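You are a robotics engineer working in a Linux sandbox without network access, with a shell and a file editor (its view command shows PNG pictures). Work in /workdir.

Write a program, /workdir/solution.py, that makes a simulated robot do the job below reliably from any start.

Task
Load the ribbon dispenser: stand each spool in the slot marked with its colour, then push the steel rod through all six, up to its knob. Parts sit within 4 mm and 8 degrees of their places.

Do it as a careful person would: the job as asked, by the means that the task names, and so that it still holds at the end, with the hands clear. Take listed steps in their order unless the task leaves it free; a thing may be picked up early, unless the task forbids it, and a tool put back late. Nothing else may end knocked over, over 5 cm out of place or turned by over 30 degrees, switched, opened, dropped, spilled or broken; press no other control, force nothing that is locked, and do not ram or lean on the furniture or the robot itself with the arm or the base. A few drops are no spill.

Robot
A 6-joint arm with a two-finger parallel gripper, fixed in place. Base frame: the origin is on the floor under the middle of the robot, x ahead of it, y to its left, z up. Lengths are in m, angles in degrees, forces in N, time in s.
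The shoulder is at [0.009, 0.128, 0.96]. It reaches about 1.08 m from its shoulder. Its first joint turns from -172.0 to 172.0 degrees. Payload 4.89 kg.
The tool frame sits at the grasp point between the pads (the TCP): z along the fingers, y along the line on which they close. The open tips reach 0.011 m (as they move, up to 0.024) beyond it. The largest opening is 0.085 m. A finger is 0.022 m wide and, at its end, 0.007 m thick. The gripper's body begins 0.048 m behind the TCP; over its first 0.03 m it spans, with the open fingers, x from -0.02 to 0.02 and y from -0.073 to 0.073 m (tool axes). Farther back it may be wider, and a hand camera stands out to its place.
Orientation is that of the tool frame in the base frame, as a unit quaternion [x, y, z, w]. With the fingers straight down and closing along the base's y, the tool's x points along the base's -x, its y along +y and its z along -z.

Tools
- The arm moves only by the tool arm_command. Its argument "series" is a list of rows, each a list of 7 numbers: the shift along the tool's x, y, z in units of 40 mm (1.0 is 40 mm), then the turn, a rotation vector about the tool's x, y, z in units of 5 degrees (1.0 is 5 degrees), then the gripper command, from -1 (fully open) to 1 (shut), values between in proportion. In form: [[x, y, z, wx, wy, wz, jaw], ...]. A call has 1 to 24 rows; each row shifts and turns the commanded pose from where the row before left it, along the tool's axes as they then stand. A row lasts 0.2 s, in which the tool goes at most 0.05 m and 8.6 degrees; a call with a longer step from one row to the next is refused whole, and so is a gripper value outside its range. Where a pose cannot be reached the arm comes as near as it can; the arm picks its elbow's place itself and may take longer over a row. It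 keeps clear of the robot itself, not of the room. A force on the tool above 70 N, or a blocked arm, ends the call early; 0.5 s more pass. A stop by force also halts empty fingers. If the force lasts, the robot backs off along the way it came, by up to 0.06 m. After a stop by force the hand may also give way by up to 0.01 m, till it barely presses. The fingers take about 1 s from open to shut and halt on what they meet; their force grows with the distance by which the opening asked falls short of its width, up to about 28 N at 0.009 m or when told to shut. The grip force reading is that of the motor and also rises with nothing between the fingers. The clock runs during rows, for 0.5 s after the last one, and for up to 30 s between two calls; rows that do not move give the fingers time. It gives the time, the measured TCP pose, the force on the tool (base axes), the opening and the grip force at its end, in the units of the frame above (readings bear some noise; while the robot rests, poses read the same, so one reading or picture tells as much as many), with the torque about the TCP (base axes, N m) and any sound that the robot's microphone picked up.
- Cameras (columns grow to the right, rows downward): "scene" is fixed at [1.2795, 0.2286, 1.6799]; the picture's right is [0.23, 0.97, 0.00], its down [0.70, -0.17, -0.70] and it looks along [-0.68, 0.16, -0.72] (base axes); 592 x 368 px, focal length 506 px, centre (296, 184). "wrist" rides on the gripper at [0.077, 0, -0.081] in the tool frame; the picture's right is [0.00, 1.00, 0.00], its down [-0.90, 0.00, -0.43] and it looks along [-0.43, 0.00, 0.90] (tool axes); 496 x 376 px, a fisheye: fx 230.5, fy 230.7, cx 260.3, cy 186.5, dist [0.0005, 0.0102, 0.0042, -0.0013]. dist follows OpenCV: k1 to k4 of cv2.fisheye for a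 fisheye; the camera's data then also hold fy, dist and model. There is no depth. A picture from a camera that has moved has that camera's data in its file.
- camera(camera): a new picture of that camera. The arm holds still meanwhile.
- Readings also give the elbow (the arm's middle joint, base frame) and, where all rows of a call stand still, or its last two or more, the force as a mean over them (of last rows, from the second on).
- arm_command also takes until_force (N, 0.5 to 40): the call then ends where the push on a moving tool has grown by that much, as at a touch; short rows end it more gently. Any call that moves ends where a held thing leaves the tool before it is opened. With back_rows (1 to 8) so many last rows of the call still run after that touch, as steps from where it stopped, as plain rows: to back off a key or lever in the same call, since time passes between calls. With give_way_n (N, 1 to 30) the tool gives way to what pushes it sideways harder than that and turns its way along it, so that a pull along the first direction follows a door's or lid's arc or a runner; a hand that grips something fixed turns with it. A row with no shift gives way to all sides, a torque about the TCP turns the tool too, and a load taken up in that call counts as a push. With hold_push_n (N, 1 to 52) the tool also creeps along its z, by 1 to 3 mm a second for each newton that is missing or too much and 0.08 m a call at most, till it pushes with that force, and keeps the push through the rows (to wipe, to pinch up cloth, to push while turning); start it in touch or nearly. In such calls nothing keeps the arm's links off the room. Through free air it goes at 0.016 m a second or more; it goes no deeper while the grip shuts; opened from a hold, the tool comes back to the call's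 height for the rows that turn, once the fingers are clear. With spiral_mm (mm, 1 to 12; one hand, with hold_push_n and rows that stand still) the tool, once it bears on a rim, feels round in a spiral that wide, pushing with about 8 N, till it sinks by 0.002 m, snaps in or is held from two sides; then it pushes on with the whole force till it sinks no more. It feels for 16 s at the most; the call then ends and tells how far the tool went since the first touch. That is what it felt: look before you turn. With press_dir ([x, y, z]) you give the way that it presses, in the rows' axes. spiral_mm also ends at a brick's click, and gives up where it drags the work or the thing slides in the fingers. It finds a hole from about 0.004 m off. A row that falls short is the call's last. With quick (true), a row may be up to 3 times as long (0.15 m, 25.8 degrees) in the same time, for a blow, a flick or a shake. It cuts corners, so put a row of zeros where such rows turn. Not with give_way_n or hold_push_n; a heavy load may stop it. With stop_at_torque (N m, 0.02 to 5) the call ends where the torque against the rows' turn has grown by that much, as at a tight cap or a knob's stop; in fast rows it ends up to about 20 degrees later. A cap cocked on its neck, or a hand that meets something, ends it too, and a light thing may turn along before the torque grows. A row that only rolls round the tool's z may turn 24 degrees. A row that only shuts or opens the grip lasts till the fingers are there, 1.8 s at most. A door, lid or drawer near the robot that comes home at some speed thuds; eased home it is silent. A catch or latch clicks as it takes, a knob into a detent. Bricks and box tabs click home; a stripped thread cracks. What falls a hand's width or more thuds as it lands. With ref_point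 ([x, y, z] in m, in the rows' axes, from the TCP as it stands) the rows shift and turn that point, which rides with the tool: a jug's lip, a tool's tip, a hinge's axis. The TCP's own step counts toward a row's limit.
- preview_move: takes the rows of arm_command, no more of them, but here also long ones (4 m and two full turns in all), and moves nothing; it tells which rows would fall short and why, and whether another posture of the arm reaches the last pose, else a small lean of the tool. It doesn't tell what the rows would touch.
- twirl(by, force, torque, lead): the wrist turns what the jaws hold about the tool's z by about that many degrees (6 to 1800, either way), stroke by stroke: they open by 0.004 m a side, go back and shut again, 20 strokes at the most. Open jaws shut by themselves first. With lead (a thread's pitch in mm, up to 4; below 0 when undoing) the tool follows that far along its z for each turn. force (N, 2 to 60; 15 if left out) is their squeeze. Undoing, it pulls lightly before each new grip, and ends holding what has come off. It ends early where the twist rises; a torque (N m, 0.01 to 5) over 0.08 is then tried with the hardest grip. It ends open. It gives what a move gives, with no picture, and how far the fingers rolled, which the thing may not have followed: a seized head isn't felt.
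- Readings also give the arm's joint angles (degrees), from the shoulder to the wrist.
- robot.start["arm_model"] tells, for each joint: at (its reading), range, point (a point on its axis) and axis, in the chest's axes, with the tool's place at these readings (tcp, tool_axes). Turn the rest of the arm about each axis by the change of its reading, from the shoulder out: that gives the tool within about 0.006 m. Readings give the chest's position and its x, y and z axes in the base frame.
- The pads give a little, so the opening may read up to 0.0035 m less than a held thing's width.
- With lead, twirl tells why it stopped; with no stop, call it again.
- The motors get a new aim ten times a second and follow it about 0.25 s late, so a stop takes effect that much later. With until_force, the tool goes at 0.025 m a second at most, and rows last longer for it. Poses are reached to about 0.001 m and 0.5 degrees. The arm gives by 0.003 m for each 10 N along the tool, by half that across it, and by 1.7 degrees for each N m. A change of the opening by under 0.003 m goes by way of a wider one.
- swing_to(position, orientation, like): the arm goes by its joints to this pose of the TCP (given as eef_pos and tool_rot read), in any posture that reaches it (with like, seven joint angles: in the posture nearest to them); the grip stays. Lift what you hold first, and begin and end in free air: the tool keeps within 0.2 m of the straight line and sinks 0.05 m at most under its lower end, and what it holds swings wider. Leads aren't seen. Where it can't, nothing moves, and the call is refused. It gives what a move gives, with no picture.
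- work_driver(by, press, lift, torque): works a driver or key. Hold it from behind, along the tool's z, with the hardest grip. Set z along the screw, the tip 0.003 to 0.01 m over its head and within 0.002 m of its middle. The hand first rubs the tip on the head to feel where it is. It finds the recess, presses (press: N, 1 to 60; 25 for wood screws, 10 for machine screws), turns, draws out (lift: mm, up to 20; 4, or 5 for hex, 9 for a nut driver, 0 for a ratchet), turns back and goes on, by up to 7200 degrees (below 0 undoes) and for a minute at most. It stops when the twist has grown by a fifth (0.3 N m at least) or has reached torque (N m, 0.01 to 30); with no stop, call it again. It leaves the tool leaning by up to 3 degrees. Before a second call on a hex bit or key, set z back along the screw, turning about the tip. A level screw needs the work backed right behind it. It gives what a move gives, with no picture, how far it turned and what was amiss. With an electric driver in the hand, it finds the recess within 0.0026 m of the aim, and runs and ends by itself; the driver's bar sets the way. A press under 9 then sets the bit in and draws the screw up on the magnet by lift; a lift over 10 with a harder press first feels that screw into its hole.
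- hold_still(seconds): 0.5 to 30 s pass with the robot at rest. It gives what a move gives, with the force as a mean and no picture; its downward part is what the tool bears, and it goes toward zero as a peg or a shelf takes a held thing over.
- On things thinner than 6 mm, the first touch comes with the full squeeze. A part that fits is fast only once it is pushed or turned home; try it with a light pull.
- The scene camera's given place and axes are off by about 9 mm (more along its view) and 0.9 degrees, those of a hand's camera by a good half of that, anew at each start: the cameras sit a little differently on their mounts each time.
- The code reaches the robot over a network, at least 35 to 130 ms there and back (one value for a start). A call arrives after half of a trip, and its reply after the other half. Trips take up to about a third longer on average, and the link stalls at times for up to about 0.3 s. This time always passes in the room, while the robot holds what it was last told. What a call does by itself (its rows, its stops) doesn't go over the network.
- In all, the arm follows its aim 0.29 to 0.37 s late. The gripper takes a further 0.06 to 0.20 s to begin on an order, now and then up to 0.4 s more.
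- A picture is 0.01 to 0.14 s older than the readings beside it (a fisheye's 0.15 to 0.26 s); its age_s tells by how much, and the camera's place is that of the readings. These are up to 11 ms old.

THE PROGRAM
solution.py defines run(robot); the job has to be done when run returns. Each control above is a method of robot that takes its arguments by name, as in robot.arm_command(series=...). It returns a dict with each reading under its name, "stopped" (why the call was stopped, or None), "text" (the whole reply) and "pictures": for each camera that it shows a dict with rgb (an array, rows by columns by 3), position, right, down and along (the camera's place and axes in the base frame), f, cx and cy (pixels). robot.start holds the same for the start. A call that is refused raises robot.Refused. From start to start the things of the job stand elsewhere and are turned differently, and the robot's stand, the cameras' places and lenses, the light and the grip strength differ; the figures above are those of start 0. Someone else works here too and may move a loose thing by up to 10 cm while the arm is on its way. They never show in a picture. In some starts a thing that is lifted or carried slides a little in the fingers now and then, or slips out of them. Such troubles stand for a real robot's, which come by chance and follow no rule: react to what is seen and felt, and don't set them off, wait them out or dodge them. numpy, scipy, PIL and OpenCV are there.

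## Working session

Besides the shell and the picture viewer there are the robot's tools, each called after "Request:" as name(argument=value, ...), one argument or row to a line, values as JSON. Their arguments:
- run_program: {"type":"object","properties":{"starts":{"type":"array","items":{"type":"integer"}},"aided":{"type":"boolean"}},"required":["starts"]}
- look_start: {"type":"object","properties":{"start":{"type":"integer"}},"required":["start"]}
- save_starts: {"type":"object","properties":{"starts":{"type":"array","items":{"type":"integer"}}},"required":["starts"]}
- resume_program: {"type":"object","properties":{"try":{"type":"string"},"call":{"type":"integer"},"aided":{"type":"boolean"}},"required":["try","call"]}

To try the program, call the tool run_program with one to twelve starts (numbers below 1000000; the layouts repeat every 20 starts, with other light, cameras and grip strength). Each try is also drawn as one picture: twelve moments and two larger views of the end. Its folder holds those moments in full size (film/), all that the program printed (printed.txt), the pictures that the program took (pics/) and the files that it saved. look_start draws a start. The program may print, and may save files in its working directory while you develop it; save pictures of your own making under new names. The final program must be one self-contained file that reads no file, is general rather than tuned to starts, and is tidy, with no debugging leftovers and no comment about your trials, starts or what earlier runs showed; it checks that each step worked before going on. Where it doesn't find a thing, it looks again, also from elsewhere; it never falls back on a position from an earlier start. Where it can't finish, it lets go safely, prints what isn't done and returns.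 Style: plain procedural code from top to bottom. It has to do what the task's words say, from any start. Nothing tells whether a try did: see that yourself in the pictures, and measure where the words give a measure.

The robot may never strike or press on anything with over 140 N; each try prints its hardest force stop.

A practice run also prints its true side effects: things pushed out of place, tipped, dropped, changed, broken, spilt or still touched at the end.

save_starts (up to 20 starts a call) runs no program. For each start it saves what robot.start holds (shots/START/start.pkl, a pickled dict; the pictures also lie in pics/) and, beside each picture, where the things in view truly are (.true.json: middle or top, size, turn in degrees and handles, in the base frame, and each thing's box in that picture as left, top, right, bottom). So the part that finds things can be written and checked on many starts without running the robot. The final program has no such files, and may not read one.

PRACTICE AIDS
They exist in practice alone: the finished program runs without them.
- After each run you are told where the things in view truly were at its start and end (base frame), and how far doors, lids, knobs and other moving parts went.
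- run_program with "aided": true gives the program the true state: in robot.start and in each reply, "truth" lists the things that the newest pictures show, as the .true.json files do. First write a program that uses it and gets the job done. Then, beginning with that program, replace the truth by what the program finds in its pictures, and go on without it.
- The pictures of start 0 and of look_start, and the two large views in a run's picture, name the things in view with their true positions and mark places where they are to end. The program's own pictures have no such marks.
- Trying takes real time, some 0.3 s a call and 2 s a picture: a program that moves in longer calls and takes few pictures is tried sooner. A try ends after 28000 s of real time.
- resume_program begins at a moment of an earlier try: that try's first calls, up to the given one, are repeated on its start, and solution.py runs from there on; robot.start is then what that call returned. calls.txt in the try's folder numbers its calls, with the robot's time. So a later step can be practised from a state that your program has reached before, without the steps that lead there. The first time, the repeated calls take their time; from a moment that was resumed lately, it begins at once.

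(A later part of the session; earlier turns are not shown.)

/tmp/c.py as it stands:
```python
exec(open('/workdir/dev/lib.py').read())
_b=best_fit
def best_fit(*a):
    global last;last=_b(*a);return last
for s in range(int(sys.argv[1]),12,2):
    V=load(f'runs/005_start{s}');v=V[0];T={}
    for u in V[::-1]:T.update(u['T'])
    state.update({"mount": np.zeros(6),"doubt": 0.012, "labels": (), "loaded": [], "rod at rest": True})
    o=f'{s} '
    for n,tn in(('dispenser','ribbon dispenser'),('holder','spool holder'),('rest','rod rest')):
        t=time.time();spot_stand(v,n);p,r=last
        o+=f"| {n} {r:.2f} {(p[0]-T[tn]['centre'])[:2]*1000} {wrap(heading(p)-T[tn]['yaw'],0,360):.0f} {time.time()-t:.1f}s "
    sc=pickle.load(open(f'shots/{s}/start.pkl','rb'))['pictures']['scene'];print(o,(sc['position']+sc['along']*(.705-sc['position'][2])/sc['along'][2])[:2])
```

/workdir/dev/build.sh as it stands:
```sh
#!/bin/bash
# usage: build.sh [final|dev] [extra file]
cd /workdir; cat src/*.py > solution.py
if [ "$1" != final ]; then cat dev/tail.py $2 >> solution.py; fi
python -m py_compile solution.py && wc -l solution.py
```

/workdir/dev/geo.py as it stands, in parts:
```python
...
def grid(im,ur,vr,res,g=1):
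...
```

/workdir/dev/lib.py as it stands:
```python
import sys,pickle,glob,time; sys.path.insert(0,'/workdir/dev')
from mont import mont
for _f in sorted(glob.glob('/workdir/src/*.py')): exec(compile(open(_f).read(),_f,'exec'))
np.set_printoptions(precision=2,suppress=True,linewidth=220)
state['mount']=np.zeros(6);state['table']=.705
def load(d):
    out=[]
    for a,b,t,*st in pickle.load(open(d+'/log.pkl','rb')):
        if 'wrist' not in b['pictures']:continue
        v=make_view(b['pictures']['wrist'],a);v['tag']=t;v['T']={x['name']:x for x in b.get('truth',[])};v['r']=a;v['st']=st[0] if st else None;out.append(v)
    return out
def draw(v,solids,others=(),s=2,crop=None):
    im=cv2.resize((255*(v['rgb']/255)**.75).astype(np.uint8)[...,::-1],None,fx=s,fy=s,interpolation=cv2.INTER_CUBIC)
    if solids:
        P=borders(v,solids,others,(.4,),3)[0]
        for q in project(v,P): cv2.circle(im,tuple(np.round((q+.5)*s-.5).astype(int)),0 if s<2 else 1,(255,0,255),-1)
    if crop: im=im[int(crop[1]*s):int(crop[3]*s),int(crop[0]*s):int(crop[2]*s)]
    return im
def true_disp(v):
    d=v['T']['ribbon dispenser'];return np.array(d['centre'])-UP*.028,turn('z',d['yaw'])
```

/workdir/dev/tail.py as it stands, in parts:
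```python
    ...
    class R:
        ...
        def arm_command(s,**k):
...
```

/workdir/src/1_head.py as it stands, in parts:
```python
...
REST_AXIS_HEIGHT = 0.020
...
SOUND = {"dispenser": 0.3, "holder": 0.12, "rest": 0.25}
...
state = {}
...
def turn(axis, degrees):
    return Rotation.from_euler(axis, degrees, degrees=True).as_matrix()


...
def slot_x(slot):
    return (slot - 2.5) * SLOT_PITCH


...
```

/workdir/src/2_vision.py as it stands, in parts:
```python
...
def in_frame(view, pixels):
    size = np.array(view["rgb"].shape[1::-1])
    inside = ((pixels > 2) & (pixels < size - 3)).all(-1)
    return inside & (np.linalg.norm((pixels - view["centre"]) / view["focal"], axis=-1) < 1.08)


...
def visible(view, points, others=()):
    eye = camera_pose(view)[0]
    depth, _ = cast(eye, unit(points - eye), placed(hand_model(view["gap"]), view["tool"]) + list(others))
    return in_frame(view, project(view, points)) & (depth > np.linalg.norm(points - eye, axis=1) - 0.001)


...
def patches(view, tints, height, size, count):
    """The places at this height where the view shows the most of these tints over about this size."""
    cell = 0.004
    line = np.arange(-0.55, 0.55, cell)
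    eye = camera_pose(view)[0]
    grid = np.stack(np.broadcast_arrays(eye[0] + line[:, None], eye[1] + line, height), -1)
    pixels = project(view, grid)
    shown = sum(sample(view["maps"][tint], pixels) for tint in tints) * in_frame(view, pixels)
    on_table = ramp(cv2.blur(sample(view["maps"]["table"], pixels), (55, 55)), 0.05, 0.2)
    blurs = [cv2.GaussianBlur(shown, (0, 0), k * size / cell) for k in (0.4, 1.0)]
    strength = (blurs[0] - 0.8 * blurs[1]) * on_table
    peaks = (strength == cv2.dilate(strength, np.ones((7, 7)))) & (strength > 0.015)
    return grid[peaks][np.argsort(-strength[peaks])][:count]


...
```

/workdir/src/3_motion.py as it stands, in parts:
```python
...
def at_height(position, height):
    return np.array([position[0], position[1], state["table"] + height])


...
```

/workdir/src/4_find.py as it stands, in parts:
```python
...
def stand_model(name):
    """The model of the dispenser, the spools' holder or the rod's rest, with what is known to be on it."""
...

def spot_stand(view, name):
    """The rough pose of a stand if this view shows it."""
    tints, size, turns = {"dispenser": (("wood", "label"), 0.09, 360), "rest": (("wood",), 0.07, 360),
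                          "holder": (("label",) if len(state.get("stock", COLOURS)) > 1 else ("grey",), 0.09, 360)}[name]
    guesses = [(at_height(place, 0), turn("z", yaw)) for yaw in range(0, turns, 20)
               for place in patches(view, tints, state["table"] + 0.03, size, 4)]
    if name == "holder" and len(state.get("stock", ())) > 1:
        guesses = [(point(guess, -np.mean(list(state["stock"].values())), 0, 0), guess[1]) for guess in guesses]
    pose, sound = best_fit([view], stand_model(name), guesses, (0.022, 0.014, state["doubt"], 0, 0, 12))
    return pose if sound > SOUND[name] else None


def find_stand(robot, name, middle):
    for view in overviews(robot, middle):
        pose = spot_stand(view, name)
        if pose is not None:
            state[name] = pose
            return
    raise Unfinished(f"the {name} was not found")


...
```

View /tmp/m.png

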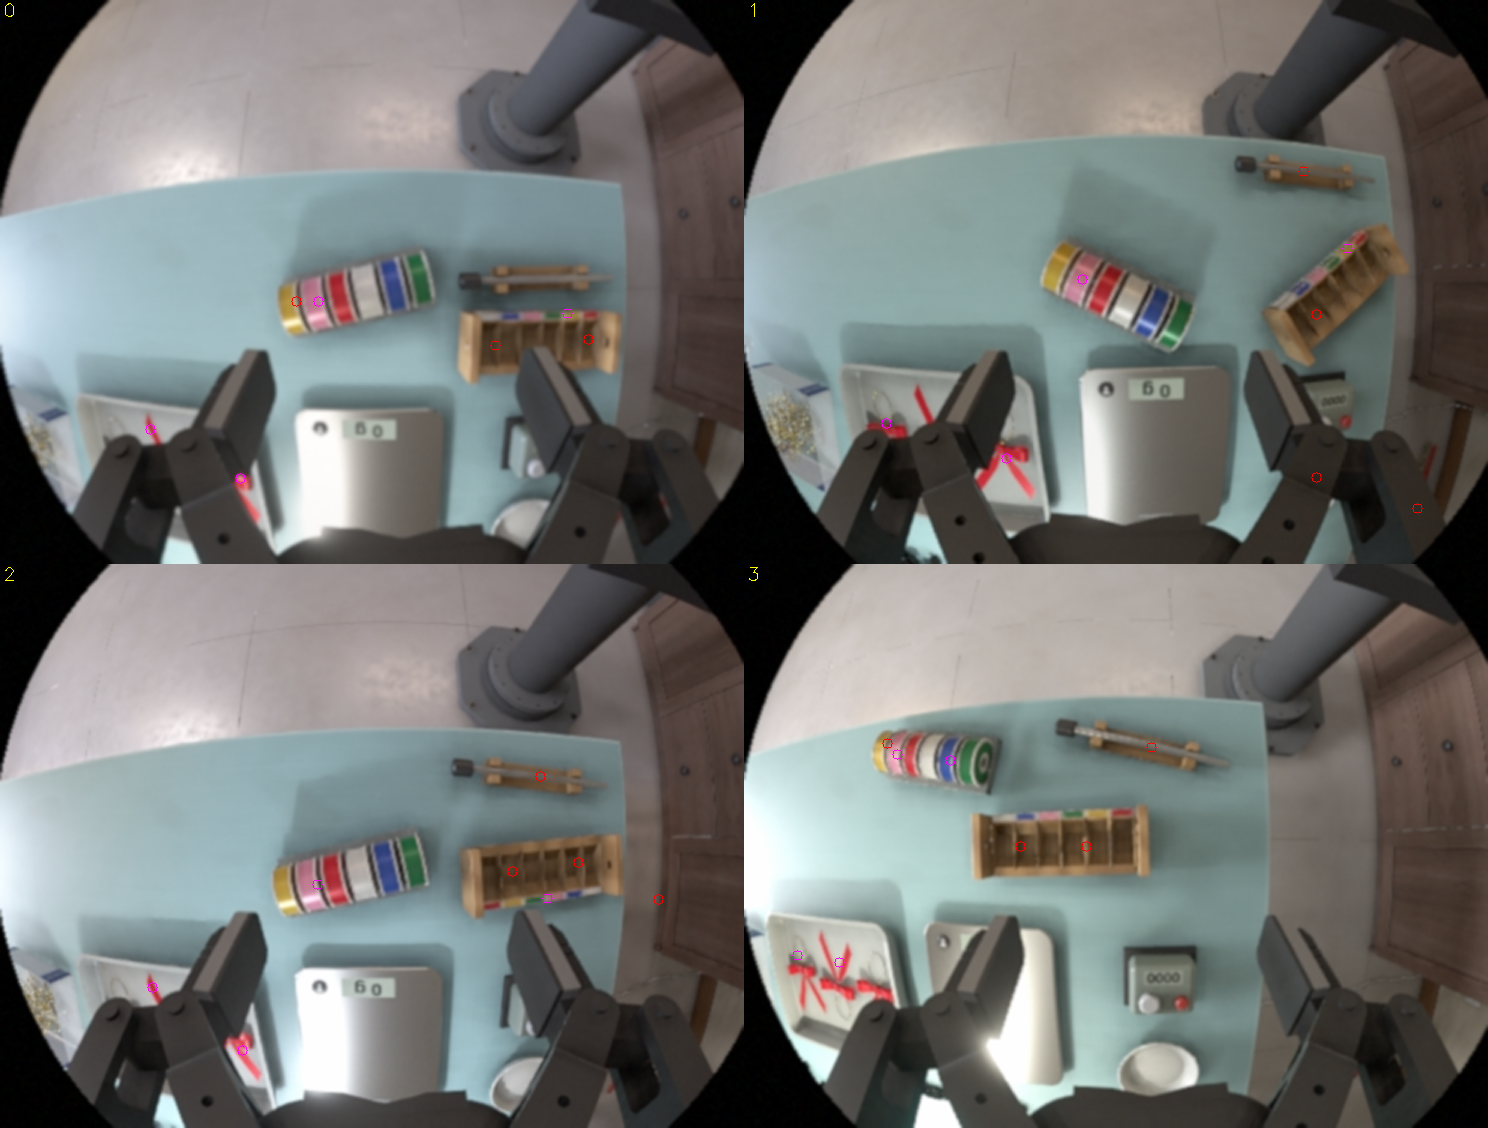

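```bash
cd /workdir; python - <<'EOF'
import re
s=open('src/4_find.py').read()
a=s.index('def spot_stand');b=s.index('def find_stand')
s=s[:a]+'''def landmarks(name):
    """The patches that give a stand away: their tints, size, height and possible places along the stand."""
    if name == "dispenser":
        return [(("wood", "label"), 0.09, 0.03, (-0.03, 0, 0.03))]
    if name == "rest":
        return [(("wood",), 0.05, 0.015, (-0.03, 0, 0.03)), (("black",), 0.025, REST_AXIS_HEIGHT, (0.09,))]
    if "stock" not in state:
        return [(("blue",), 0.035, 0.05, [slot_x(slot) for slot in range(3)])]
    return [((colour,), 0.035, 0.05, (x,)) for colour, x in state["stock"].items()][:3]


def spot_stand(view, name):
    """The rough pose of a stand if this view shows it."""
    guesses = [(at_height(place - x * turn("z", yaw)[:, 0], 0), turn("z", yaw))
               for tints, size, height, offsets in landmarks(name)
               for place in patches(view, tints, state["table"] + height, size, 3)
               for x in offsets for yaw in range(0, 360, 20)]
    pose, sound = best_fit([view], stand_model(name), guesses, (0.016, 0.016, state["doubt"], 0, 0, 11))
    return pose if sound > SOUND[name] else None


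'''+s[b:]
open('src/4_find.py','w').write(s)
s=open('src/2_vision.py').read()
s=s.replace('''for tint in tints) * in_frame(view, pixels)
''','''for tint in tints)
    shown *= visible(view, grid.reshape(-1, 3)).reshape(shown.shape)
''')
open('src/2_vision.py','w').write(s)
EOF
ls -t /tmp/*.py; sed -i 's/;print(o,.*/;print(o)/' /tmp/c.py; grep -l spot_stand /tmp/*.py
```

```text
/tmp/d.py
/tmp/c.py
/tmp/b.py
/tmp/a.py
/tmp/c.py
```

```bash
cd /workdir; export OMP_NUM_THREADS=1; (python /tmp/c.py 0 & python /tmp/c.py 1; wait)
```

```text
1 | dispenser 0.71 [ 3.71 -4.4 ] -0 3.5s | holder 0.53 [ 2.89 -1.44] 0 7.1s | rest 0.74 [ 3.15 -4.63] 0 4.1s 
3 | dispenser 0.69 [0.07 3.38] 1 2.7s | holder 0.51 [0.51 3.38] 0 5.1s | rest 0.75 [0.34 1.89] 0 3.6s 
5 | dispenser 0.79 [1.45 1.18] 1 2.1s | holder 0.50 [1.57 3.54] 1 3.0s | rest 0.68 [-0.49  2.44] -0 2.7s 
7 | dispenser 0.64 [1.95 0.07] -0 2.3s | holder 0.51 [-0.03  4.01] 0 8.0s | rest 0.68 [-0.91  2.63] 1 3.9s 
9 | dispenser 0.72 [ 2.13 -1.21] -0 2.5s | holder 0.53 [ 1.3  -1.17] -0 9.2s | rest 0.71 [ 0.21 -1.2 ] -0 5.4s 
11 | dispenser 0.63 [-2.3   4.55] 0 2.9s | holder 0.53 [1.63 1.13] 1 6.3s | rest 0.68 [-4.92  0.95] -1 3.8s 
0 | dispenser 0.71 [6.86 0.8 ] -1 3.5s | holder 0.53 [ 5.21 -1.45] 0 7.5s | rest 0.67 [4.85 0.71] -0 5.4s 
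2 | dispenser 0.80 [-4.37  6.72] 0 2.8s | holder 0.53 [-0.94 10.41] 0 6.0s | rest 0.77 [-3.7  6.1] 1 3.3s 
4 | dispenser 0.64 [0.21 3.84] 0 2.2s | holder 0.53 [0.38 2.95] 0 5.7s | rest 0.71 [0.23 3.97] -0 4.3s 
6 | dispenser 0.70 [ 2.31 -1.96] -1 2.5s | holder 0.48 [ 4.96 -1.13] -1 6.6s | rest 0.68 [0.71 0.19] -0 4.7s 
8 | dispenser 0.70 [-4.44  0.54] -0 3.1s | holder 0.49 [-3.36  1.27] 0 6.0s | rest 0.66 [-7.24 -0.72] 1 4.7s 
10 | dispenser 0.56 [1.89 5.01] 0 3.5s | holder 0.51 [2.05 5.78] -0 6.9s | rest 0.58 [-0.74  4.62] -0 4.6s 
```

```bash
cd /workdir; sed -i 's/^SOUND = .*/SOUND = {"dispenser": 0.35, "holder": 0.3, "rest": 0.4}/' src/1_head.py; dev/build.sh dev
```

```text
888 solution.py
```

Request:
run_program(
  starts=[1,7],
  aided=true,
)

```text
start 1: the program ran to its end; ended at 104 s after 59 calls; force stops 0; side effects: rib white is still touched; picture: runs/006_start1/film.png
truly, at the start (base frame, m): ribbon dispenser middle [0.289, 0.565, 0.733], turned -175.0 degrees; red spool middle [0.512, 0.567, 0.736], turned -77.0 degrees; gold spool middle [0.563, 0.579, 0.736], turned -77.0 degrees; green spool middle [0.436, 0.55, 0.736], turned -77.0 degrees; pink spool middle [0.538, 0.573, 0.736], turned -77.0 degrees; blue spool middle [0.462, 0.556, 0.736], turned -77.0 degrees; white spool middle [0.487, 0.562, 0.736], turned -77.0 degrees; steel rod middle [0.292, 0.458, 0.725], turned -94.0 degrees; rod rest middle [0.291, 0.458, 0.716], turned -4.0 degrees; spool holder middle [0.5, 0.564, 0.714], turned 13.0 degrees
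truly, at the end (base frame, m): ribbon dispenser middle [0.289, 0.565, 0.733], turned -175.0 degrees; red spool middle [0.512, 0.567, 0.736], turned -77.0 degrees; gold spool middle [0.563, 0.579, 0.736], turned -77.0 degrees; green spool middle [0.436, 0.55, 0.736], turned -77.0 degrees; pink spool middle [0.538, 0.573, 0.736], turned -77.0 degrees; blue spool middle [0.462, 0.556, 0.736], turned -77.0 degrees; white spool middle [0.227, 0.56, 0.761], turned -84.0 degrees; steel rod middle [0.292, 0.458, 0.725], turned -94.0 degrees; rod rest middle [0.291, 0.458, 0.716], turned -4.0 degrees; tally counter middle [0.28, 0.73, 0.728], turned 180.0 degrees; tally counter clear key middle [0.26, 0.742, 0.755], slid to -0.0 (shut 0.0, open 0.005); tally counter count key middle [0.294, 0.742, 0.755], slid to -0.0 (shut 0.0, open 0.005); spool holder middle [0.5, 0.564, 0.714], turned 13.0 degrees; small dish middle [0.28, 0.86, 0.718], turned 180.0 degrees; kitchen scale middle [0.485, 0.78, 0.714], turned 0.0 degrees; kitchen scale tare button middle [0.54, 0.694, 0.724], slid to -0.0 (shut 0.0, open 0.002)
truly, parts that move: tally counter count key slides from 0 (shut) to 5 (open) mm: -0 at the start, -0 to -0 on the way, -0 at the end; tally counter clear key slides from 0 (shut) to 5 (open) mm: -0 at the start, -0 to -0 on the way, -0 at the end; kitchen scale tare button slides from 0 (shut) to 2 (open) mm: -0 at the start, -0 to -0 on the way, -0 at the end
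Not done: the white spool does not go into its slot

start 7: the program ran to its end; ended at 246 s after 143 calls; force stops 0; side effects: rib pink is still touched; picture: runs/006_start7/film.png
truly, at the start (base frame, m): ribbon dispenser middle [0.293, 0.598, 0.733], turned -1.0 degrees; red spool middle [0.508, 0.544, 0.736], turned -77.0 degrees; gold spool middle [0.559, 0.556, 0.736], turned -77.0 degrees; green spool middle [0.432, 0.527, 0.736], turned -77.0 degrees; pink spool middle [0.533, 0.55, 0.736], turned -77.0 degrees; blue spool middle [0.457, 0.533, 0.736], turned -77.0 degrees; white spool middle [0.483, 0.538, 0.736], turned -77.0 degrees; steel rod middle [0.288, 0.527, 0.725], turned -89.0 degrees; spool holder middle [0.495, 0.54, 0.714], turned 13.0 degrees; rod rest middle [0.287, 0.526, 0.716], turned 1.0 degrees
truly, at the end (base frame, m): ribbon dispenser middle [0.293, 0.598, 0.733], turned -1.0 degrees; red spool middle [0.228, 0.6, 0.746], turned -91.0 degrees; gold spool middle [0.558, 0.559, 0.736], turned -77.0 degrees; green spool middle [0.279, 0.599, 0.746], turned -91.0 degrees; pink spool middle [0.303, 0.597, 0.761], turned -91.0 degrees; blue spool middle [0.332, 0.598, 0.746], turned -91.0 degrees; white spool middle [0.357, 0.597, 0.746], turned -91.0 degrees; steel rod middle [0.288, 0.527, 0.725], turned -89.0 degrees; rod rest middle [0.287, 0.526, 0.716], turned 1.0 degrees; tally counter middle [0.28, 0.73, 0.728], turned 180.0 degrees; tally counter count key middle [0.294, 0.742, 0.755], slid to -0.0 (shut 0.0, open 0.005); tally counter clear key middle [0.26, 0.742, 0.755], slid to -0.0 (shut 0.0, open 0.005); spool holder middle [0.495, 0.543, 0.714], turned 13.0 degrees; kitchen scale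 tare button middle [0.54, 0.694, 0.724], slid to -0.0 (shut 0.0, open 0.002); kitchen scale middle [0.485, 0.78, 0.714], turned 0.0 degrees; small dish middle [0.28, 0.86, 0.718], turned 180.0 degrees
truly, parts that move: tally counter clear key slides from 0 (shut) to 5 (open) mm: -0 at the start, -0 to -0 on the way, -0 at the end; tally counter count key slides from 0 (shut) to 5 (open) mm: -0 at the start, -0 to -0 on the way, -0 at the end; kitchen scale tare button slides from 0 (shut) to 2 (open) mm: -0 at the start, -0 to -0 on the way, -0 at the end
Not done: the pink spool does not go into its slot
```

```bash
cd /workdir; cut -c1-210 runs/006_start1/out.txt | grep -v TRUE
```

```text
t3.9 move<travel<look_at n16 [285.4 438.6 981. ] err[-0.2  0.2  1. ] F[-0.06, 0.15, 0.01] gap85.4 
PIC 0 look<look_at<overviews
  soundness() [best_fit<spot_stand<survey] -> 0.743 0.0s 
  best_fit() [spot_stand<survey] -> (<[291.6 561.7 709.4] -175.0 0.0>, 0.743) 1.6s 
  spot_stand(dispenser) [survey] -> <[291.6 561.7 709.4] -175.0 0.0> 1.7s 
  soundness() [best_fit<spot_stand<survey] -> 0.487 0.0s 
  best_fit() [spot_stand<survey] -> (<[508.6 569.2 700. ] 11.9 0.0>, 0.487) 4.7s 
  spot_stand(holder) [survey] -> <[508.6 569.2 700. ] 11.9 0.0> 4.8s 
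  soundness() [best_fit<spot_stand<survey] -> 0.754 0.0s 
  best_fit() [spot_stand<survey] -> (<[294.5 455.4 703.5] -3.7 0.0>, 0.754) 4.3s 
  spot_stand(rest) [survey] -> <[294.5 455.4 703.5] -3.7 0.0> 4.4s 
t17.6 move<travel<look_at n10 [289.7 595.2 819.6] err[ 1.  -0.1 -0.4] F[0.18, 0.42, -0.24] gap85.4 
PIC 1 look<look_at<study_dispenser
  soundness() [best_fit<study_dispenser] -> 0.830 0.0s 
  best_fit() [study_dispenser] -> (<[291.3 564.4 710.8] -175.0 0.0>, 0.830) 0.2s 
  read_colours() [study_dispenser] -> ((red, gold, green, pink, blue, white), 0.977) 0.0s 
t21.0 move<travel<look_at n12 [291.5 564.6 820.8] err[-1.2  0.2 -0.6] F[0.08, -0.07, 0.14] gap85.4 
PIC 2 look<look_at<study_dispenser
t24.2 move<travel<look_at n12 [293.5 546.5 819.9] err[-0.2 -0.9 -0.1] F[0.12, -0.12, -0.08] gap85.4 
PIC 3 look<look_at<study_dispenser
t28.4 move<travel<look_at n17 [325.6 567.8 819.4] err[-0.3  0.2 -0.6] F[-0.17, 0.06, -0.37] gap85.4 
PIC 4 look<look_at<study_dispenser
t31.0 move<travel<look_at n9 [293.3 564.9 823.1] err[1.5 0.  1.7] F[-0.03, -0.04, -0.28] gap85.4 
PIC 5 look<look_at<study_dispenser
t33.4 move<travel<look_at n8 [290.8 565.8 820.7] err[-0.9  1.2 -0.7] F[-0.22, -0.31, 0.27] gap85.4 
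PIC 6 look<look_at<study_dispenser
  fit_mount() [study_dispenser] -> (<[289.7 565.1 705.1] -175.1 0.0>, 0.363) 0.5s 
  soundness() [study_dispenser] -> 0.769 0.0s 
  soundness() [study_dispenser] -> 0.691 0.0s 
  soundness() [study_dispenser] -> 0.687 0.0s 
  soundness() [study_dispenser] -> 0.780 0.0s 
  soundness() [study_dispenser] -> 0.719 0.0s 
  soundness() [study_dispenser] -> 0.642 0.0s 
t37.9 move<travel<look_at n10 [522.1 571.6 842.6] err[-1.2 -0.7 -0.4] F[0.21, 0.02, 0.0] gap85.4 
PIC 7 look<look_at<inspect_stand
  soundness() [follow_stand<inspect_stand<study_holder] -> 0.539 0.0s 
  follow_stand(holder) [inspect_stand<study_holder] -> True 0.4s <[500.  564.3 705.1] 12.7 0.0>
  read_colours() [study_holder] -> ((green, blue, white, red, pink, gold), 1.000) 0.0s 
t40.1 move<travel<take_from_holder n5 [488.9 562.9 821.8] err[1.6 1.5 0.7] F[0.04, -0.44, -0.25] gap70.4 
PIC 8 look<take_from_holder<load_spool
  soundness() [follow_stand<take_from_holder<load_spool] -> 0.486 0.1s 
  follow_stand(holder) [take_from_holder<load_spool] -> True 0.7s <[500.7 564.5 705.1] 12.7 0.0>
  soundness() [take_from_holder<load_spool] -> 0.200 0.0s 
t42.4 move<travel<grasp_spool n3 [487.7 560.4 821.7] err[-0.2 -1.3  0.6] F[-0.1, -0.15, -0.13] gap70.4 
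t43.7 move<align<grasp_spool n3 [487.4 561.4 784.9] err[-0.5 -0.3 -1.2] F[0.33, -0.09, -0.41] gap70.4 
t45.1 move<align<grasp_spool n3 [487.4 561.3 785.8] err[-0.5 -0.4 -0.3] F[-0.05, -0.1, -0.03] gap70.4 
t46.4 move<align<grasp_spool n3 [488.  562.5 786.9] err[0.1 0.8 0.8] F[0.0, -0.08, 0.01] gap70.4 
t47.7 move<align<grasp_spool n3 [488.3 561.7 786. ] err[ 0.4 -0.  -0.1] F[-0.18, 0.04, 0.19] gap70.4 
t49.0 move<align<grasp_spool n3 [487.6 561.5 786. ] err[-0.3 -0.2 -0.1] F[-0.1, -0.27, -0.15] gap70.4 
t52.0 move<grasp_spool<take_from_holder n11 [487.7 561.4 746.4] err[-0.2 -0.3  1.3] F[0.15, -0.12, -0.27] gap70.4 
t54.2 set_opening<grasp_spool<take_from_holder n1 [487.9 561.6 746.5] err F[0.16, -0.07, 0.22] gap53.6 
t56.9 move<rise<grasp_spool n10 [488.6 561.7 819. ] err[ 0.7  0.1 -1.1] F[0.0, 0.2, -0.27] gap53.6 
  grasp_spool() [take_from_holder<load_spool] -> True 0.0s 
t60.4 move<travel<seat_spool n14 [225.1 559.5 820.6] err[ 0.2 -0.   0.5] F[-0.3, -0.07, 0.04] gap53.2 
PIC 9 look<seat_spool<load_spool
  soundness() [spool_in_hand<seat_spool<load_spool] -> 0.309 0.0s 
  spool_in_hand(white) [seat_spool<load_spool] -> <[0.5 0.1 8.2] -0.3 0.1> 0.2s 
  soundness() [follow_stand<seat_spool<load_spool] -> 0.751 0.0s 
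  follow_stand(dispenser) [seat_spool<load_spool] -> True 0.2s <[289.5 565.5 705.1] -175.2 0.0>
t62.7 move<align<seat_spool n6 [225.4 559.7 786.2] err[ 0.2 -0.3 -0.1] F[0.06, -0.15, -0.2] gap53.2 
t64.0 move<align<seat_spool n3 [225.2 560.6 786.4] err[-0.   0.6  0.1] F[-0.12, -0.04, -0.35] gap53.2 
t65.4 move<align<seat_spool n3 [225.3 559.8 786.3] err[ 0.1 -0.2 -0. ] F[0.26, 0.23, -0.1] gap53.2 
t66.7 move<align<seat_spool n3 [225.  560.5 786.1] err[-0.2  0.5 -0.2] F[-0.08, -0.13, -0.05] gap53.2 
t68.0 move<align<seat_spool n3 [224.1 559.3 786.2] err[-1.1 -0.7 -0.1] F[-0.29, -0.24, -0.07] gap53.2 
t71.0 move<seat_spool<load_spool n13 [225.6 560.3 757.9] err[0.4 0.3 3.6] F[-1.0, -0.9, 0.3] gap53.2 STOP stopped in row 12: the force on the tool changed by as much as was ask
t72.7 move<align<seat_spool n5 [225.3 560.2 772.9] err[ 1.5  0.3 -0.4] F[-0.17, 0.04, 0.14] gap53.2 
t74.0 move<align<seat_spool n3 [222.8 559.2 773.7] err[-1.  -0.7  0.4] F[-0.01, 0.02, -0.03] gap53.2 
t75.4 move<align<seat_spool n3 [223.8 559.6 773.5] err[-0.  -0.3  0.2] F[0.1, 0.05, -0.21] gap53.2 
t76.7 move<align<seat_spool n3 [223.5 560.5 773.5] err[-0.3  0.6  0.2] F[0.06, -0.05, -0.06] gap53.2 
t78.0 move<align<seat_spool n3 [224.9 559.8 772.4] err[ 1.1 -0.1 -0.9] F[-0.08, -0.32, 0.04] gap53.2 
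t79.9 move<seat_spool<load_spool n9 [223.9 560.3 762.2] err[0.1 0.4 7.9] F[0.5, 0.1, -1.5] gap53.2 STOP stopped in row 7: the force on the tool changed by as much as was aske
t81.2 move<align<seat_spool n3 [225.3 558.9 772.6] err[-1.3 -1.2 -0.7] F[-0.31, 0.11, 0.02] gap53.2 
t82.5 move<align<seat_spool n3 [227.3 559.7 773.8] err[ 0.7 -0.4  0.5] F[-0.13, 0.19, -0.21] gap53.2 
t83.8 move<align<seat_spool n3 [227.  560.7 773.5] err[0.4 0.6 0.2] F[-0.16, 0.16, -0.03] gap53.2 
t85.1 move<align<seat_spool n3 [226.1 560.5 773.5] err[-0.5  0.4  0.2] F[0.1, 0.24, -0.18] gap53.2 
t86.5 move<align<seat_spool n3 [226.2 560.4 773.5] err[-0.4  0.3  0.2] F[-0.08, -0.26, 0.23] gap53.2 
t88.3 move<seat_spool<load_spool n9 [226.2 559.4 764.1] err[-0.4 -0.7  9.8] F[-0.4, 0.0, -1.3] gap53.2 STOP stopped in row 6: the force on the tool changed by as much as was aske
t89.6 move<align<seat_spool n3 [223.  560.6 773.3] err[ 0.5  0.9 -0. ] F[-0.18, 0.12, -0.21] gap53.2 
t90.9 move<align<seat_spool n3 [223.4 559.5 773. ] err[ 0.9 -0.2 -0.3] F[-0.29, -0.03, -0.31] gap53.2 
t92.2 move<align<seat_spool n3 [221.9 560.  773.2] err[-0.6  0.3 -0.1] F[0.06, 0.22, -0.47] gap53.2 
t93.5 move<align<seat_spool n3 [222.4 559.  772.9] err[-0.1 -0.7 -0.4] F[0.16, -0.11, -0.1] gap53.2 
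t94.9 move<align<seat_spool n3 [223.4 559.2 772.8] err[ 0.9 -0.5 -0.5] F[-0.23, -0.55, -0.3] gap53.2 
t96.4 move<seat_spool<load_spool n9 [223.1 560.  767.5] err[ 0.6  0.3 13.2] F[3.3, 0.5, -0.2] gap53.2 STOP stopped in row 5: the force on the tool changed by as much as was aske
t97.7 move<align<seat_spool n3 [228.  560.4 774.2] err[-0.   0.2  0.9] F[0.11, 0.1, 0.07] gap53.2 
t99.1 move<align<seat_spool n3 [227.7 560.4 772.6] err[-0.3  0.2 -0.7] F[-0.49, -0.05, -0.15] gap53.2 
t100.4 move<align<seat_spool n3 [227.7 560.3 772.6] err[-0.3  0.1 -0.7] F[-0.18, 0.08, 0.08] gap53.2 
t101.7 move<align<seat_spool n3 [229.3 559.9 773.7] err[ 1.3 -0.3  0.4] F[-0.01, -0.06, -0.3] gap53.2 
t103.0 move<align<seat_spool n3 [227.9 560.2 773.3] err[-0.1 -0.  -0. ] F[-0.38, 0.15, -0.41] gap53.2 
t104.3 move<seat_spool<load_spool n9 [227.8 560.3 769.4] err[-0.2  0.1 15.1] F[0.3, -0.2, 0.2] gap53.2 STOP stopped in row 4: the force on the tool changed by as much as was aske
```

```bash
cd /workdir; grep -A8 'PIC 9' runs/006_start1/out.txt | grep TRUE; cut -c1-170 runs/006_start7/out.txt | grep -v 'align<' | sed -n '/PIC 8/,$p' | grep -v soundness
```

```text
     TRUE white spool [0.225, 0.559, 0.811] -83.0 90 tool [ 0.1 -0.5  9.6]
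PIC 8 look<take_from_holder<load_spool
  follow_stand(holder) [take_from_holder<load_spool] -> True 0.5s <[495.3 541.  705.4] 13.2 0.0>
t40.8 move<travel<grasp_spool n3 [482.8 538.4 821.8] err[0.3 0.3 0.4] F[0.12, 0.13, 0.08] gap70.3 
t46.4 move<grasp_spool<take_from_holder n11 [482.  539.5 745.3] err[-0.5  1.4 -0.1] F[0.05, 0.15, -0.15] gap70.3 
t48.5 set_opening<grasp_spool<take_from_holder n1 [482.1 539.4 745.4] err F[-0.05, -0.14, -0.04] gap53.5 
t51.2 move<rise<grasp_spool n10 [482.3 539.5 820. ] err[ 0.2  0.1 -0.4] F[-0.09, 0.0, -0.17] gap53.5 
  grasp_spool() [take_from_holder<load_spool] -> True 0.0s 
t53.8 move<travel<seat_spool n9 [358.3 598.1 819.8] err[ 0.7  1.2 -0.6] F[0.01, 0.02, -0.05] gap53.5 
PIC 9 look<seat_spool<load_spool
     TRUE white spool [0.358, 0.598, 0.811] -72.0 90 tool [ 0.3 -0.1  8.8]
     TRUE spool holder [0.495, 0.542, 0.714] 13.0 0 tool [-137.3  -53.4  106.5]
  spool_in_hand(white) [seat_spool<load_spool] -> <[-0.7  0.2  9.5] 0.1 -1.1> 0.2s 
  follow_stand(dispenser) [seat_spool<load_spool] -> True 0.3s <[292.3 597.5 705.4] -0.9 0.0>
t65.1 move<seat_spool<load_spool n13 [356.5 595.9 755.7] err[-0.1 -0.3 -0.2] F[0.29, 0.11, 0.02] gap53.5 
t66.5 set_opening<seat_spool<load_spool n1 [356.5 595.8 755.8] err F[0.24, -0.08, 0.31] gap68.6 
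t68.4 move<rise<seat_spool n6 [356.4 596.9 821. ] err[-0.1  1.1  0.6] F[0.08, 0.06, 0.12] gap68.6 
  seat_spool(white) [load_spool] -> True 0.6s 
PIC 10 look<load_spool
     TRUE white spool [0.357, 0.597, 0.746] -91.0 90 tool [-1.1 -0.3 75. ]
  is_seated(white) [load_spool] -> True 0.2s 
  load_spool(white) [] -> None 1.5s 
t70.6 move<travel<take_from_holder n6 [432.7 525.8 821.7] err[ 0.7 -0.4  0.3] F[0.17, -0.55, -0.01] gap70.4 
PIC 11 look<take_from_holder<load_spool
  follow_stand(holder) [take_from_holder<load_spool] -> True 0.5s <[495.3 542.3 705.4] 13.1 0.0>
t72.8 move<travel<grasp_spool n3 [432.  528.1 820.8] err[ 0.3  0.2 -0.6] F[-0.03, -0.13, 0.19] gap70.4 
t78.5 move<grasp_spool<take_from_holder n11 [432.7 527.  745.4] err[ 1.  -0.9 -0. ] F[0.09, 0.01, 0.08] gap70.4 
t80.6 set_opening<grasp_spool<take_from_holder n1 [432.7 527.  745.5] err F[-0.03, 0.0, 0.0] gap53.7 
t83.3 move<rise<grasp_spool n10 [432.2 527.  819.9] err[-0.5  0.  -0.5] F[0.31, -0.09, 0.1] gap53.7 
  grasp_spool() [take_from_holder<load_spool] -> True 0.0s 
t86.4 move<travel<seat_spool n11 [279.9 597.9 821.2] err[0.6 0.2 0.8] F[-0.17, 0.16, -0.17] gap53.7 
PIC 12 look<seat_spool<load_spool
     TRUE green spool [0.279, 0.598, 0.811] -80.0 90 tool [ 0.9  0.1 10.2]
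  spool_in_hand(green) [seat_spool<load_spool] -> <[0.6 0.1 9.4] -0.3 -0.5> 0.1s 
  follow_stand(dispenser) [seat_spool<load_spool] -> True 0.2s <[293.6 597.4 705.4] -0.9 0.0>
t96.8 move<seat_spool<load_spool n13 [281.1 597.9 766.3] err[-0.1  0.5 10.5] F[0.0, -0.4, -0.3] gap53.7 STOP stopped in row 10: the force on the tool changed by as much a
t105.1 move<seat_spool<load_spool n9 [282.7 597.6 770.4] err[ 0.1  0.2 14.6] F[1.2, 0.9, 0.8] gap53.7 STOP stopped in row 4: the force on the tool changed by as much as w
t114.3 move<seat_spool<load_spool n9 [279.6 597.7 755.6] err[-0.2  0.3 -0.2] F[-0.06, -0.25, 1.72] gap53.7 
t115.7 set_opening<seat_spool<load_spool n1 [279.5 597.5 754.6] err F[-0.08, -0.15, 0.93] gap68.9 
t117.7 move<rise<seat_spool n6 [279.7 596.5 821.1] err[ 0.2 -1.   0.7] F[-0.22, 0.16, 0.2] gap68.9 
  seat_spool(green) [load_spool] -> True 0.5s 
PIC 13 look<load_spool
     TRUE green spool [0.279, 0.599, 0.746] -91.0 90 tool [ 1.2  2.8 75.1]
  is_seated(green) [load_spool] -> True 0.1s 
  load_spool(green) [] -> None 1.4s 
t120.4 move<travel<take_from_holder n9 [457.4 534.6 820.1] err[ 0.1  1.1 -1.3] F[0.29, -0.19, 0.47] gap70.2 
PIC 14 look<take_from_holder<load_spool
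  follow_stand(holder) [take_from_holder<load_spool] -> True 0.5s <[494.8 542.1 705.4] 13.2 0.0>
t122.5 move<travel<grasp_spool n3 [456.6 533.4 821.7] err[-0.2 -0.2  0.3] F[-0.11, -0.02, -0.11] gap70.2 
t130.9 move<grasp_spool<take_from_holder n11 [456.8 533.7 745.5] err[0.  0.1 0.1] F[0.11, 0.06, 0.01] gap70.2 
t133.0 set_opening<grasp_spool<take_from_holder n1 [456.7 533.7 745.7] err F[0.02, -0.12, 0.16] gap53.4 
t135.7 move<rise<grasp_spool n10 [455.8 532.6 821.4] err[-0.9 -1.1  1. ] F[-0.02, 0.1, -0.01] gap53.4 
  grasp_spool() [take_from_holder<load_spool] -> True 0.0s 
t138.3 move<travel<seat_spool n9 [332.4 597.2 820. ] err[-0.2  0.5 -0.4] F[-0.32, 0.31, -0.1] gap53.4 
PIC 15 look<seat_spool<load_spool
     TRUE blue spool [0.332, 0.597, 0.81] -99.0 90 tool [ 0.4 -0.2 10. ]
  spool_in_hand(blue) [seat_spool<load_spool] -> <[0.1 0.  9.4] -0.0 -1.0> 0.1s 
  follow_stand(dispenser) [seat_spool<load_spool] -> True 0.2s <[292.2 597.7 705.4] -0.9 0.0>
t145.4 move<seat_spool<load_spool n13 [331.9 597.2 755.8] err[0.6 0.1 0. ] F[-0.19, 0.29, -0.03] gap53.4 
t146.7 set_opening<seat_spool<load_spool n1 [332.  597.8 756. ] err F[0.2, -0.08, -0.01] gap68.6 
t148.7 move<rise<seat_spool n6 [331.1 598.9 820.4] err[-0.9  1.1 -0. ] F[-0.4, 0.17, 0.05] gap68.6 
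  seat_spool(blue) [load_spool] -> True 0.4s 
PIC 16 look<load_spool
     TRUE blue spool [0.332, 0.598, 0.746] -91.0 90 tool [-0.9 -1.  74.4]
  is_seated(blue) [load_spool] -> True 0.1s 
  load_spool(blue) [] -> None 1.3s 
t151.4 move<travel<take_from_holder n9 [507.7 543.5 821.2] err[ 0.2 -1.6 -0.2] F[0.17, -0.48, -0.17] gap70.3 
PIC 17 look<take_from_holder<load_spool
  follow_stand(holder) [take_from_holder<load_spool] -> True 0.4s <[495.4 541.8 705.4] 13.4 0.0>
t153.4 move<travel<grasp_spool n3 [507.9 545.8 821.2] err[ 0.1  0.3 -0.2] F[0.21, -0.01, 0.02] gap70.3 
t159.1 move<grasp_spool<take_from_holder n11 [507.  546.6 743.7] err[-0.8  1.1 -1.7] F[-0.01, 0.29, 0.23] gap70.3 
t161.1 set_opening<grasp_spool<take_from_holder n1 [507.  546.6 744. ] err F[0.12, -0.26, 0.25] gap53.7 
t163.9 move<rise<grasp_spool n10 [507.7 546.4 820.3] err[ 0.7 -0.2 -0.1] F[-0.2, 0.02, -0.21] gap53.7 
  grasp_spool() [take_from_holder<load_spool] -> True 0.0s 
t167.6 move<travel<seat_spool n15 [227.4 599.7 820.8] err[0.2 0.9 0.4] F[-0.31, -0.19, -0.34] gap53.7 
PIC 18 look<seat_spool<load_spool
     TRUE red spool [0.227, 0.6, 0.813] -110.0 90 tool [0.4 0.3 7.8]
     TRUE gold spool [0.558, 0.559, 0.736] -77.0 90 tool [-331.7  -33.9   83.6]
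     TRUE pink spool [0.533, 0.553, 0.736] -77.0 90 tool [-306.8  -40.4   83.7]
  spool_in_hand(red) [seat_spool<load_spool] -> <[0.4 0.  7.5] 0.0 -0.6> 0.1s 
  follow_stand(dispenser) [seat_spool<load_spool] -> True 0.2s <[292.4 598.1 705.4] -1.0 0.0>
t178.7 move<seat_spool<load_spool n13 [227.8 599.7 753.9] err[-0.   0.5 -0. ] F[-0.18, 0.07, 0.75] gap53.7 STOP stopped in row 13: the force on the tool changed by as muc
t180.1 set_opening<seat_spool<load_spool n1 [227.8 599.7 753.9] err F[-0.09, 0.39, 0.14] gap68.6 
t182.0 move<rise<seat_spool n6 [228.  600.5 819.7] err[ 0.2  0.8 -0.7] F[-0.11, 0.07, 0.12] gap68.6 
  seat_spool(red) [load_spool] -> True 0.5s 
PIC 19 look<load_spool
     TRUE red spool [0.228, 0.6, 0.746] -91.0 90 tool [ 0.1 -0.5 73.7]
  is_seated(red) [load_spool] -> True 0.2s 
  load_spool(red) [] -> None 1.3s 
t185.5 move<travel<take_from_holder n12 [534.2 550.7 821.9] err[ 0.9 -0.1  0.5] F[0.14, -0.24, 0.0] gap70.8 
PIC 20 look<take_from_holder<load_spool
  follow_stand(holder) [take_from_holder<load_spool] -> True 0.2s <[494.8 542.8 705.4] 13.8 0.0>
t187.2 move<travel<grasp_spool n3 [532.4 552.8 821.9] err[-0.2  0.3  0.5] F[-0.12, 0.01, -0.03] gap70.8 
t192.9 move<grasp_spool<take_from_holder n11 [533.6 552.6 745.7] err[1.  0.1 0.3] F[0.31, 0.25, 0.18] gap70.4 
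t195.1 set_opening<grasp_spool<take_from_holder n1 [533.6 552.6 746.1] err F[-0.12, 0.04, -0.03] gap53.6 
t197.9 move<rise<grasp_spool n10 [533.1 552.  820. ] err[-0.5 -0.6 -0.4] F[-0.12, -0.2, -0.32] gap53.6 
  grasp_spool() [take_from_holder<load_spool] -> True 0.0s 
t201.2 move<travel<seat_spool n13 [305.9 597.9 821. ] err[0.5 0.  0.6] F[-0.53, 0.31, -0.22] gap53.6 
PIC 21 look<seat_spool<load_spool
     TRUE pink spool [0.305, 0.598, 0.811] -99.0 90 tool [ 0.9  0.1 10. ]
  spool_in_hand(pink) [seat_spool<load_spool] -> <[1.  0.  9.8] 0.2 -0.6> 0.1s 
  follow_stand(dispenser) [seat_spool<load_spool] -> True 0.2s <[292.4 598.  705.4] -0.9 0.0>
t211.9 move<seat_spool<load_spool n13 [305.7 597.3 761.2] err[-0.7 -0.5  5. ] F[0.7, -1.3, -0.8] gap53.6 STOP stopped in row 12: the force on the tool changed by as much 
t220.5 move<seat_spool<load_spool n9 [308.5 596.9 769.5] err[ 0.7 -0.9 13.3] F[-0.2, 0.2, -0.1] gap53.6 STOP stopped in row 4: the force on the tool changed by as much as
t229.0 move<seat_spool<load_spool n9 [305.4 598.1 767.3] err[ 0.4  0.3 11.1] F[0.5, -0.3, 0.4] gap53.6 STOP stopped in row 6: the force on the tool changed by as much as 
t237.3 move<seat_spool<load_spool n9 [308.2 597.8 767.9] err[-1.   0.  11.7] F[-2.0, 0.0, 0.2] gap53.6 STOP stopped in row 5: the force on the tool changed by as much as 
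t245.5 move<seat_spool<load_spool n9 [303.3 597.1 771. ] err[-0.3 -0.7 14.8] F[-0.6, -0.2, 0.1] gap53.6 STOP stopped in row 4: the force on the tool changed by as much as
```

```bash
cd /workdir; cat > solution.py <<'EOF'
import numpy as np
from scipy.spatial.transform import Rotation as R
def run(robot):
    np.set_printoptions(precision=2,suppress=True,linewidth=250)
    out=open('out.txt','w')
    p=np.array(robot.start['eef_pos']);A=R.from_quat(robot.start['tool_rot']).as_matrix()
    def go(rows,tag,**k):
        nonlocal p,A
        for r in rows:
            p=p+A@np.array(r[:3])/1000;A=A@R.from_rotvec(r[3:6],degrees=True).as_matrix()
        r=robot.arm_command(series=[[r[0]/40,r[1]/40,r[2]/40,r[3]/5,r[4]/5,r[5]/5,-1] for r in rows],**k)
        e=(np.array(r['eef_pos'])-p)*1000;a=R.from_matrix(R.from_quat(r['tool_rot']).as_matrix()@A.T).as_rotvec(degrees=True)
        print(tag,r['t'],*np.round(e,2),*np.round(a,2),file=out,flush=True)
        return r
    Z=[0]*6
    for i in range(3):r=go([Z,Z],'zero')
    print(r['text'],file=open('text.txt','w'))
    for i in range(8):go([[0,0,.004,0,0,0],Z,Z],'tiny')
    for i in range(8):go([[0,0,.2,0,0,0],Z,Z],'small')
    for k in range(2):
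        for i in range(6):go([[0,0,2,0,0,0],Z,Z],'down')
        for i in range(6):go([[0,0,-2,0,0,0],Z,Z],'up')
    for i in range(8):
        go([[-10,25,15,0,0,5]]*10+[Z,Z],'far');go([[0,0,0,0,0,-5],[10,-25,-15,0,0,0]]*10+[Z,Z],'home')
    go([[-10,25,15,0,0,5]]*10+[Z,Z],'far')
    for i in range(10):go([[0,0,2,0,0,0],Z,Z],'touch',until_force=5)
    for i in range(10):go([[0,0,-2,0,0,0]],'nostill')
    for i in range(10):go([[0,0,.5,0,0,0]]*4+[Z,Z],'give',give_way_n=1)
EOF
```

```text
(no output)
```

Request:
run_program(
  starts=[7],
  aided=true,
)

```text
start 7: the program ran to its end; ended at 170 s after 90 calls; force stops 0; side effects: none; picture: runs/007_start7/film.png
truly, at the start (base frame, m): ribbon dispenser middle [0.293, 0.598, 0.733], turned -1.0 degrees; red spool middle [0.508, 0.544, 0.736], turned -77.0 degrees; gold spool middle [0.559, 0.556, 0.736], turned -77.0 degrees; green spool middle [0.432, 0.527, 0.736], turned -77.0 degrees; pink spool middle [0.533, 0.55, 0.736], turned -77.0 degrees; blue spool middle [0.457, 0.533, 0.736], turned -77.0 degrees; white spool middle [0.483, 0.538, 0.736], turned -77.0 degrees; steel rod middle [0.288, 0.527, 0.725], turned -89.0 degrees; spool holder middle [0.495, 0.54, 0.714], turned 13.0 degrees; rod rest middle [0.287, 0.526, 0.716], turned 1.0 degrees
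truly, at the end (base frame, m): ribbon dispenser middle [0.293, 0.598, 0.733], turned -1.0 degrees; red spool middle [0.508, 0.544, 0.736], turned -77.0 degrees; gold spool middle [0.559, 0.556, 0.736], turned -77.0 degrees; green spool middle [0.432, 0.527, 0.736], turned -77.0 degrees; pink spool middle [0.533, 0.55, 0.736], turned -77.0 degrees; blue spool middle [0.457, 0.533, 0.736], turned -77.0 degrees; white spool middle [0.483, 0.538, 0.736], turned -77.0 degrees; steel rod middle [0.288, 0.527, 0.725], turned -89.0 degrees; spool holder middle [0.495, 0.54, 0.714], turned 13.0 degrees; kitchen scale tare button middle [0.54, 0.694, 0.724], slid to -0.0 (shut 0.0, open 0.002); gold elastic cord middle [0.674, 0.752, 0.71]; ribbon bow middle [0.677, 0.785, 0.713], turned 175.0 degrees; rod rest middle [0.287, 0.526, 0.716], turned 1.0 degrees; kitchen scale middle [0.485, 0.78, 0.714], turned 0.0 degrees; tied ribbon middle [0.678, 0.8, 0.713], its own corners [[0.67, 0.781, 0.716], [0.683, 0.793, 0.712], [0.722, 0.865, 0.709], [0.67, 0.781, 0.713]], 100% lying open; tied ribbon middle [0.769, 0.783, 0.714], its own corners [[0.777, 0.803, 0.716], [0.764, 0.79, 0.712], [0.732, 0.719, 0.709], [0.777, 0.803, 0.713]], 100% lying open
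truly, parts that move: kitchen scale tare button slides from 0 (shut) to 2 (open) mm: -0 at the start, -0 to -0 on the way, -0 at the end; tally counter count key slides from 0 (shut) to 5 (open) mm: -0 at the start, -0 to -0 on the way, -0 at the end
```

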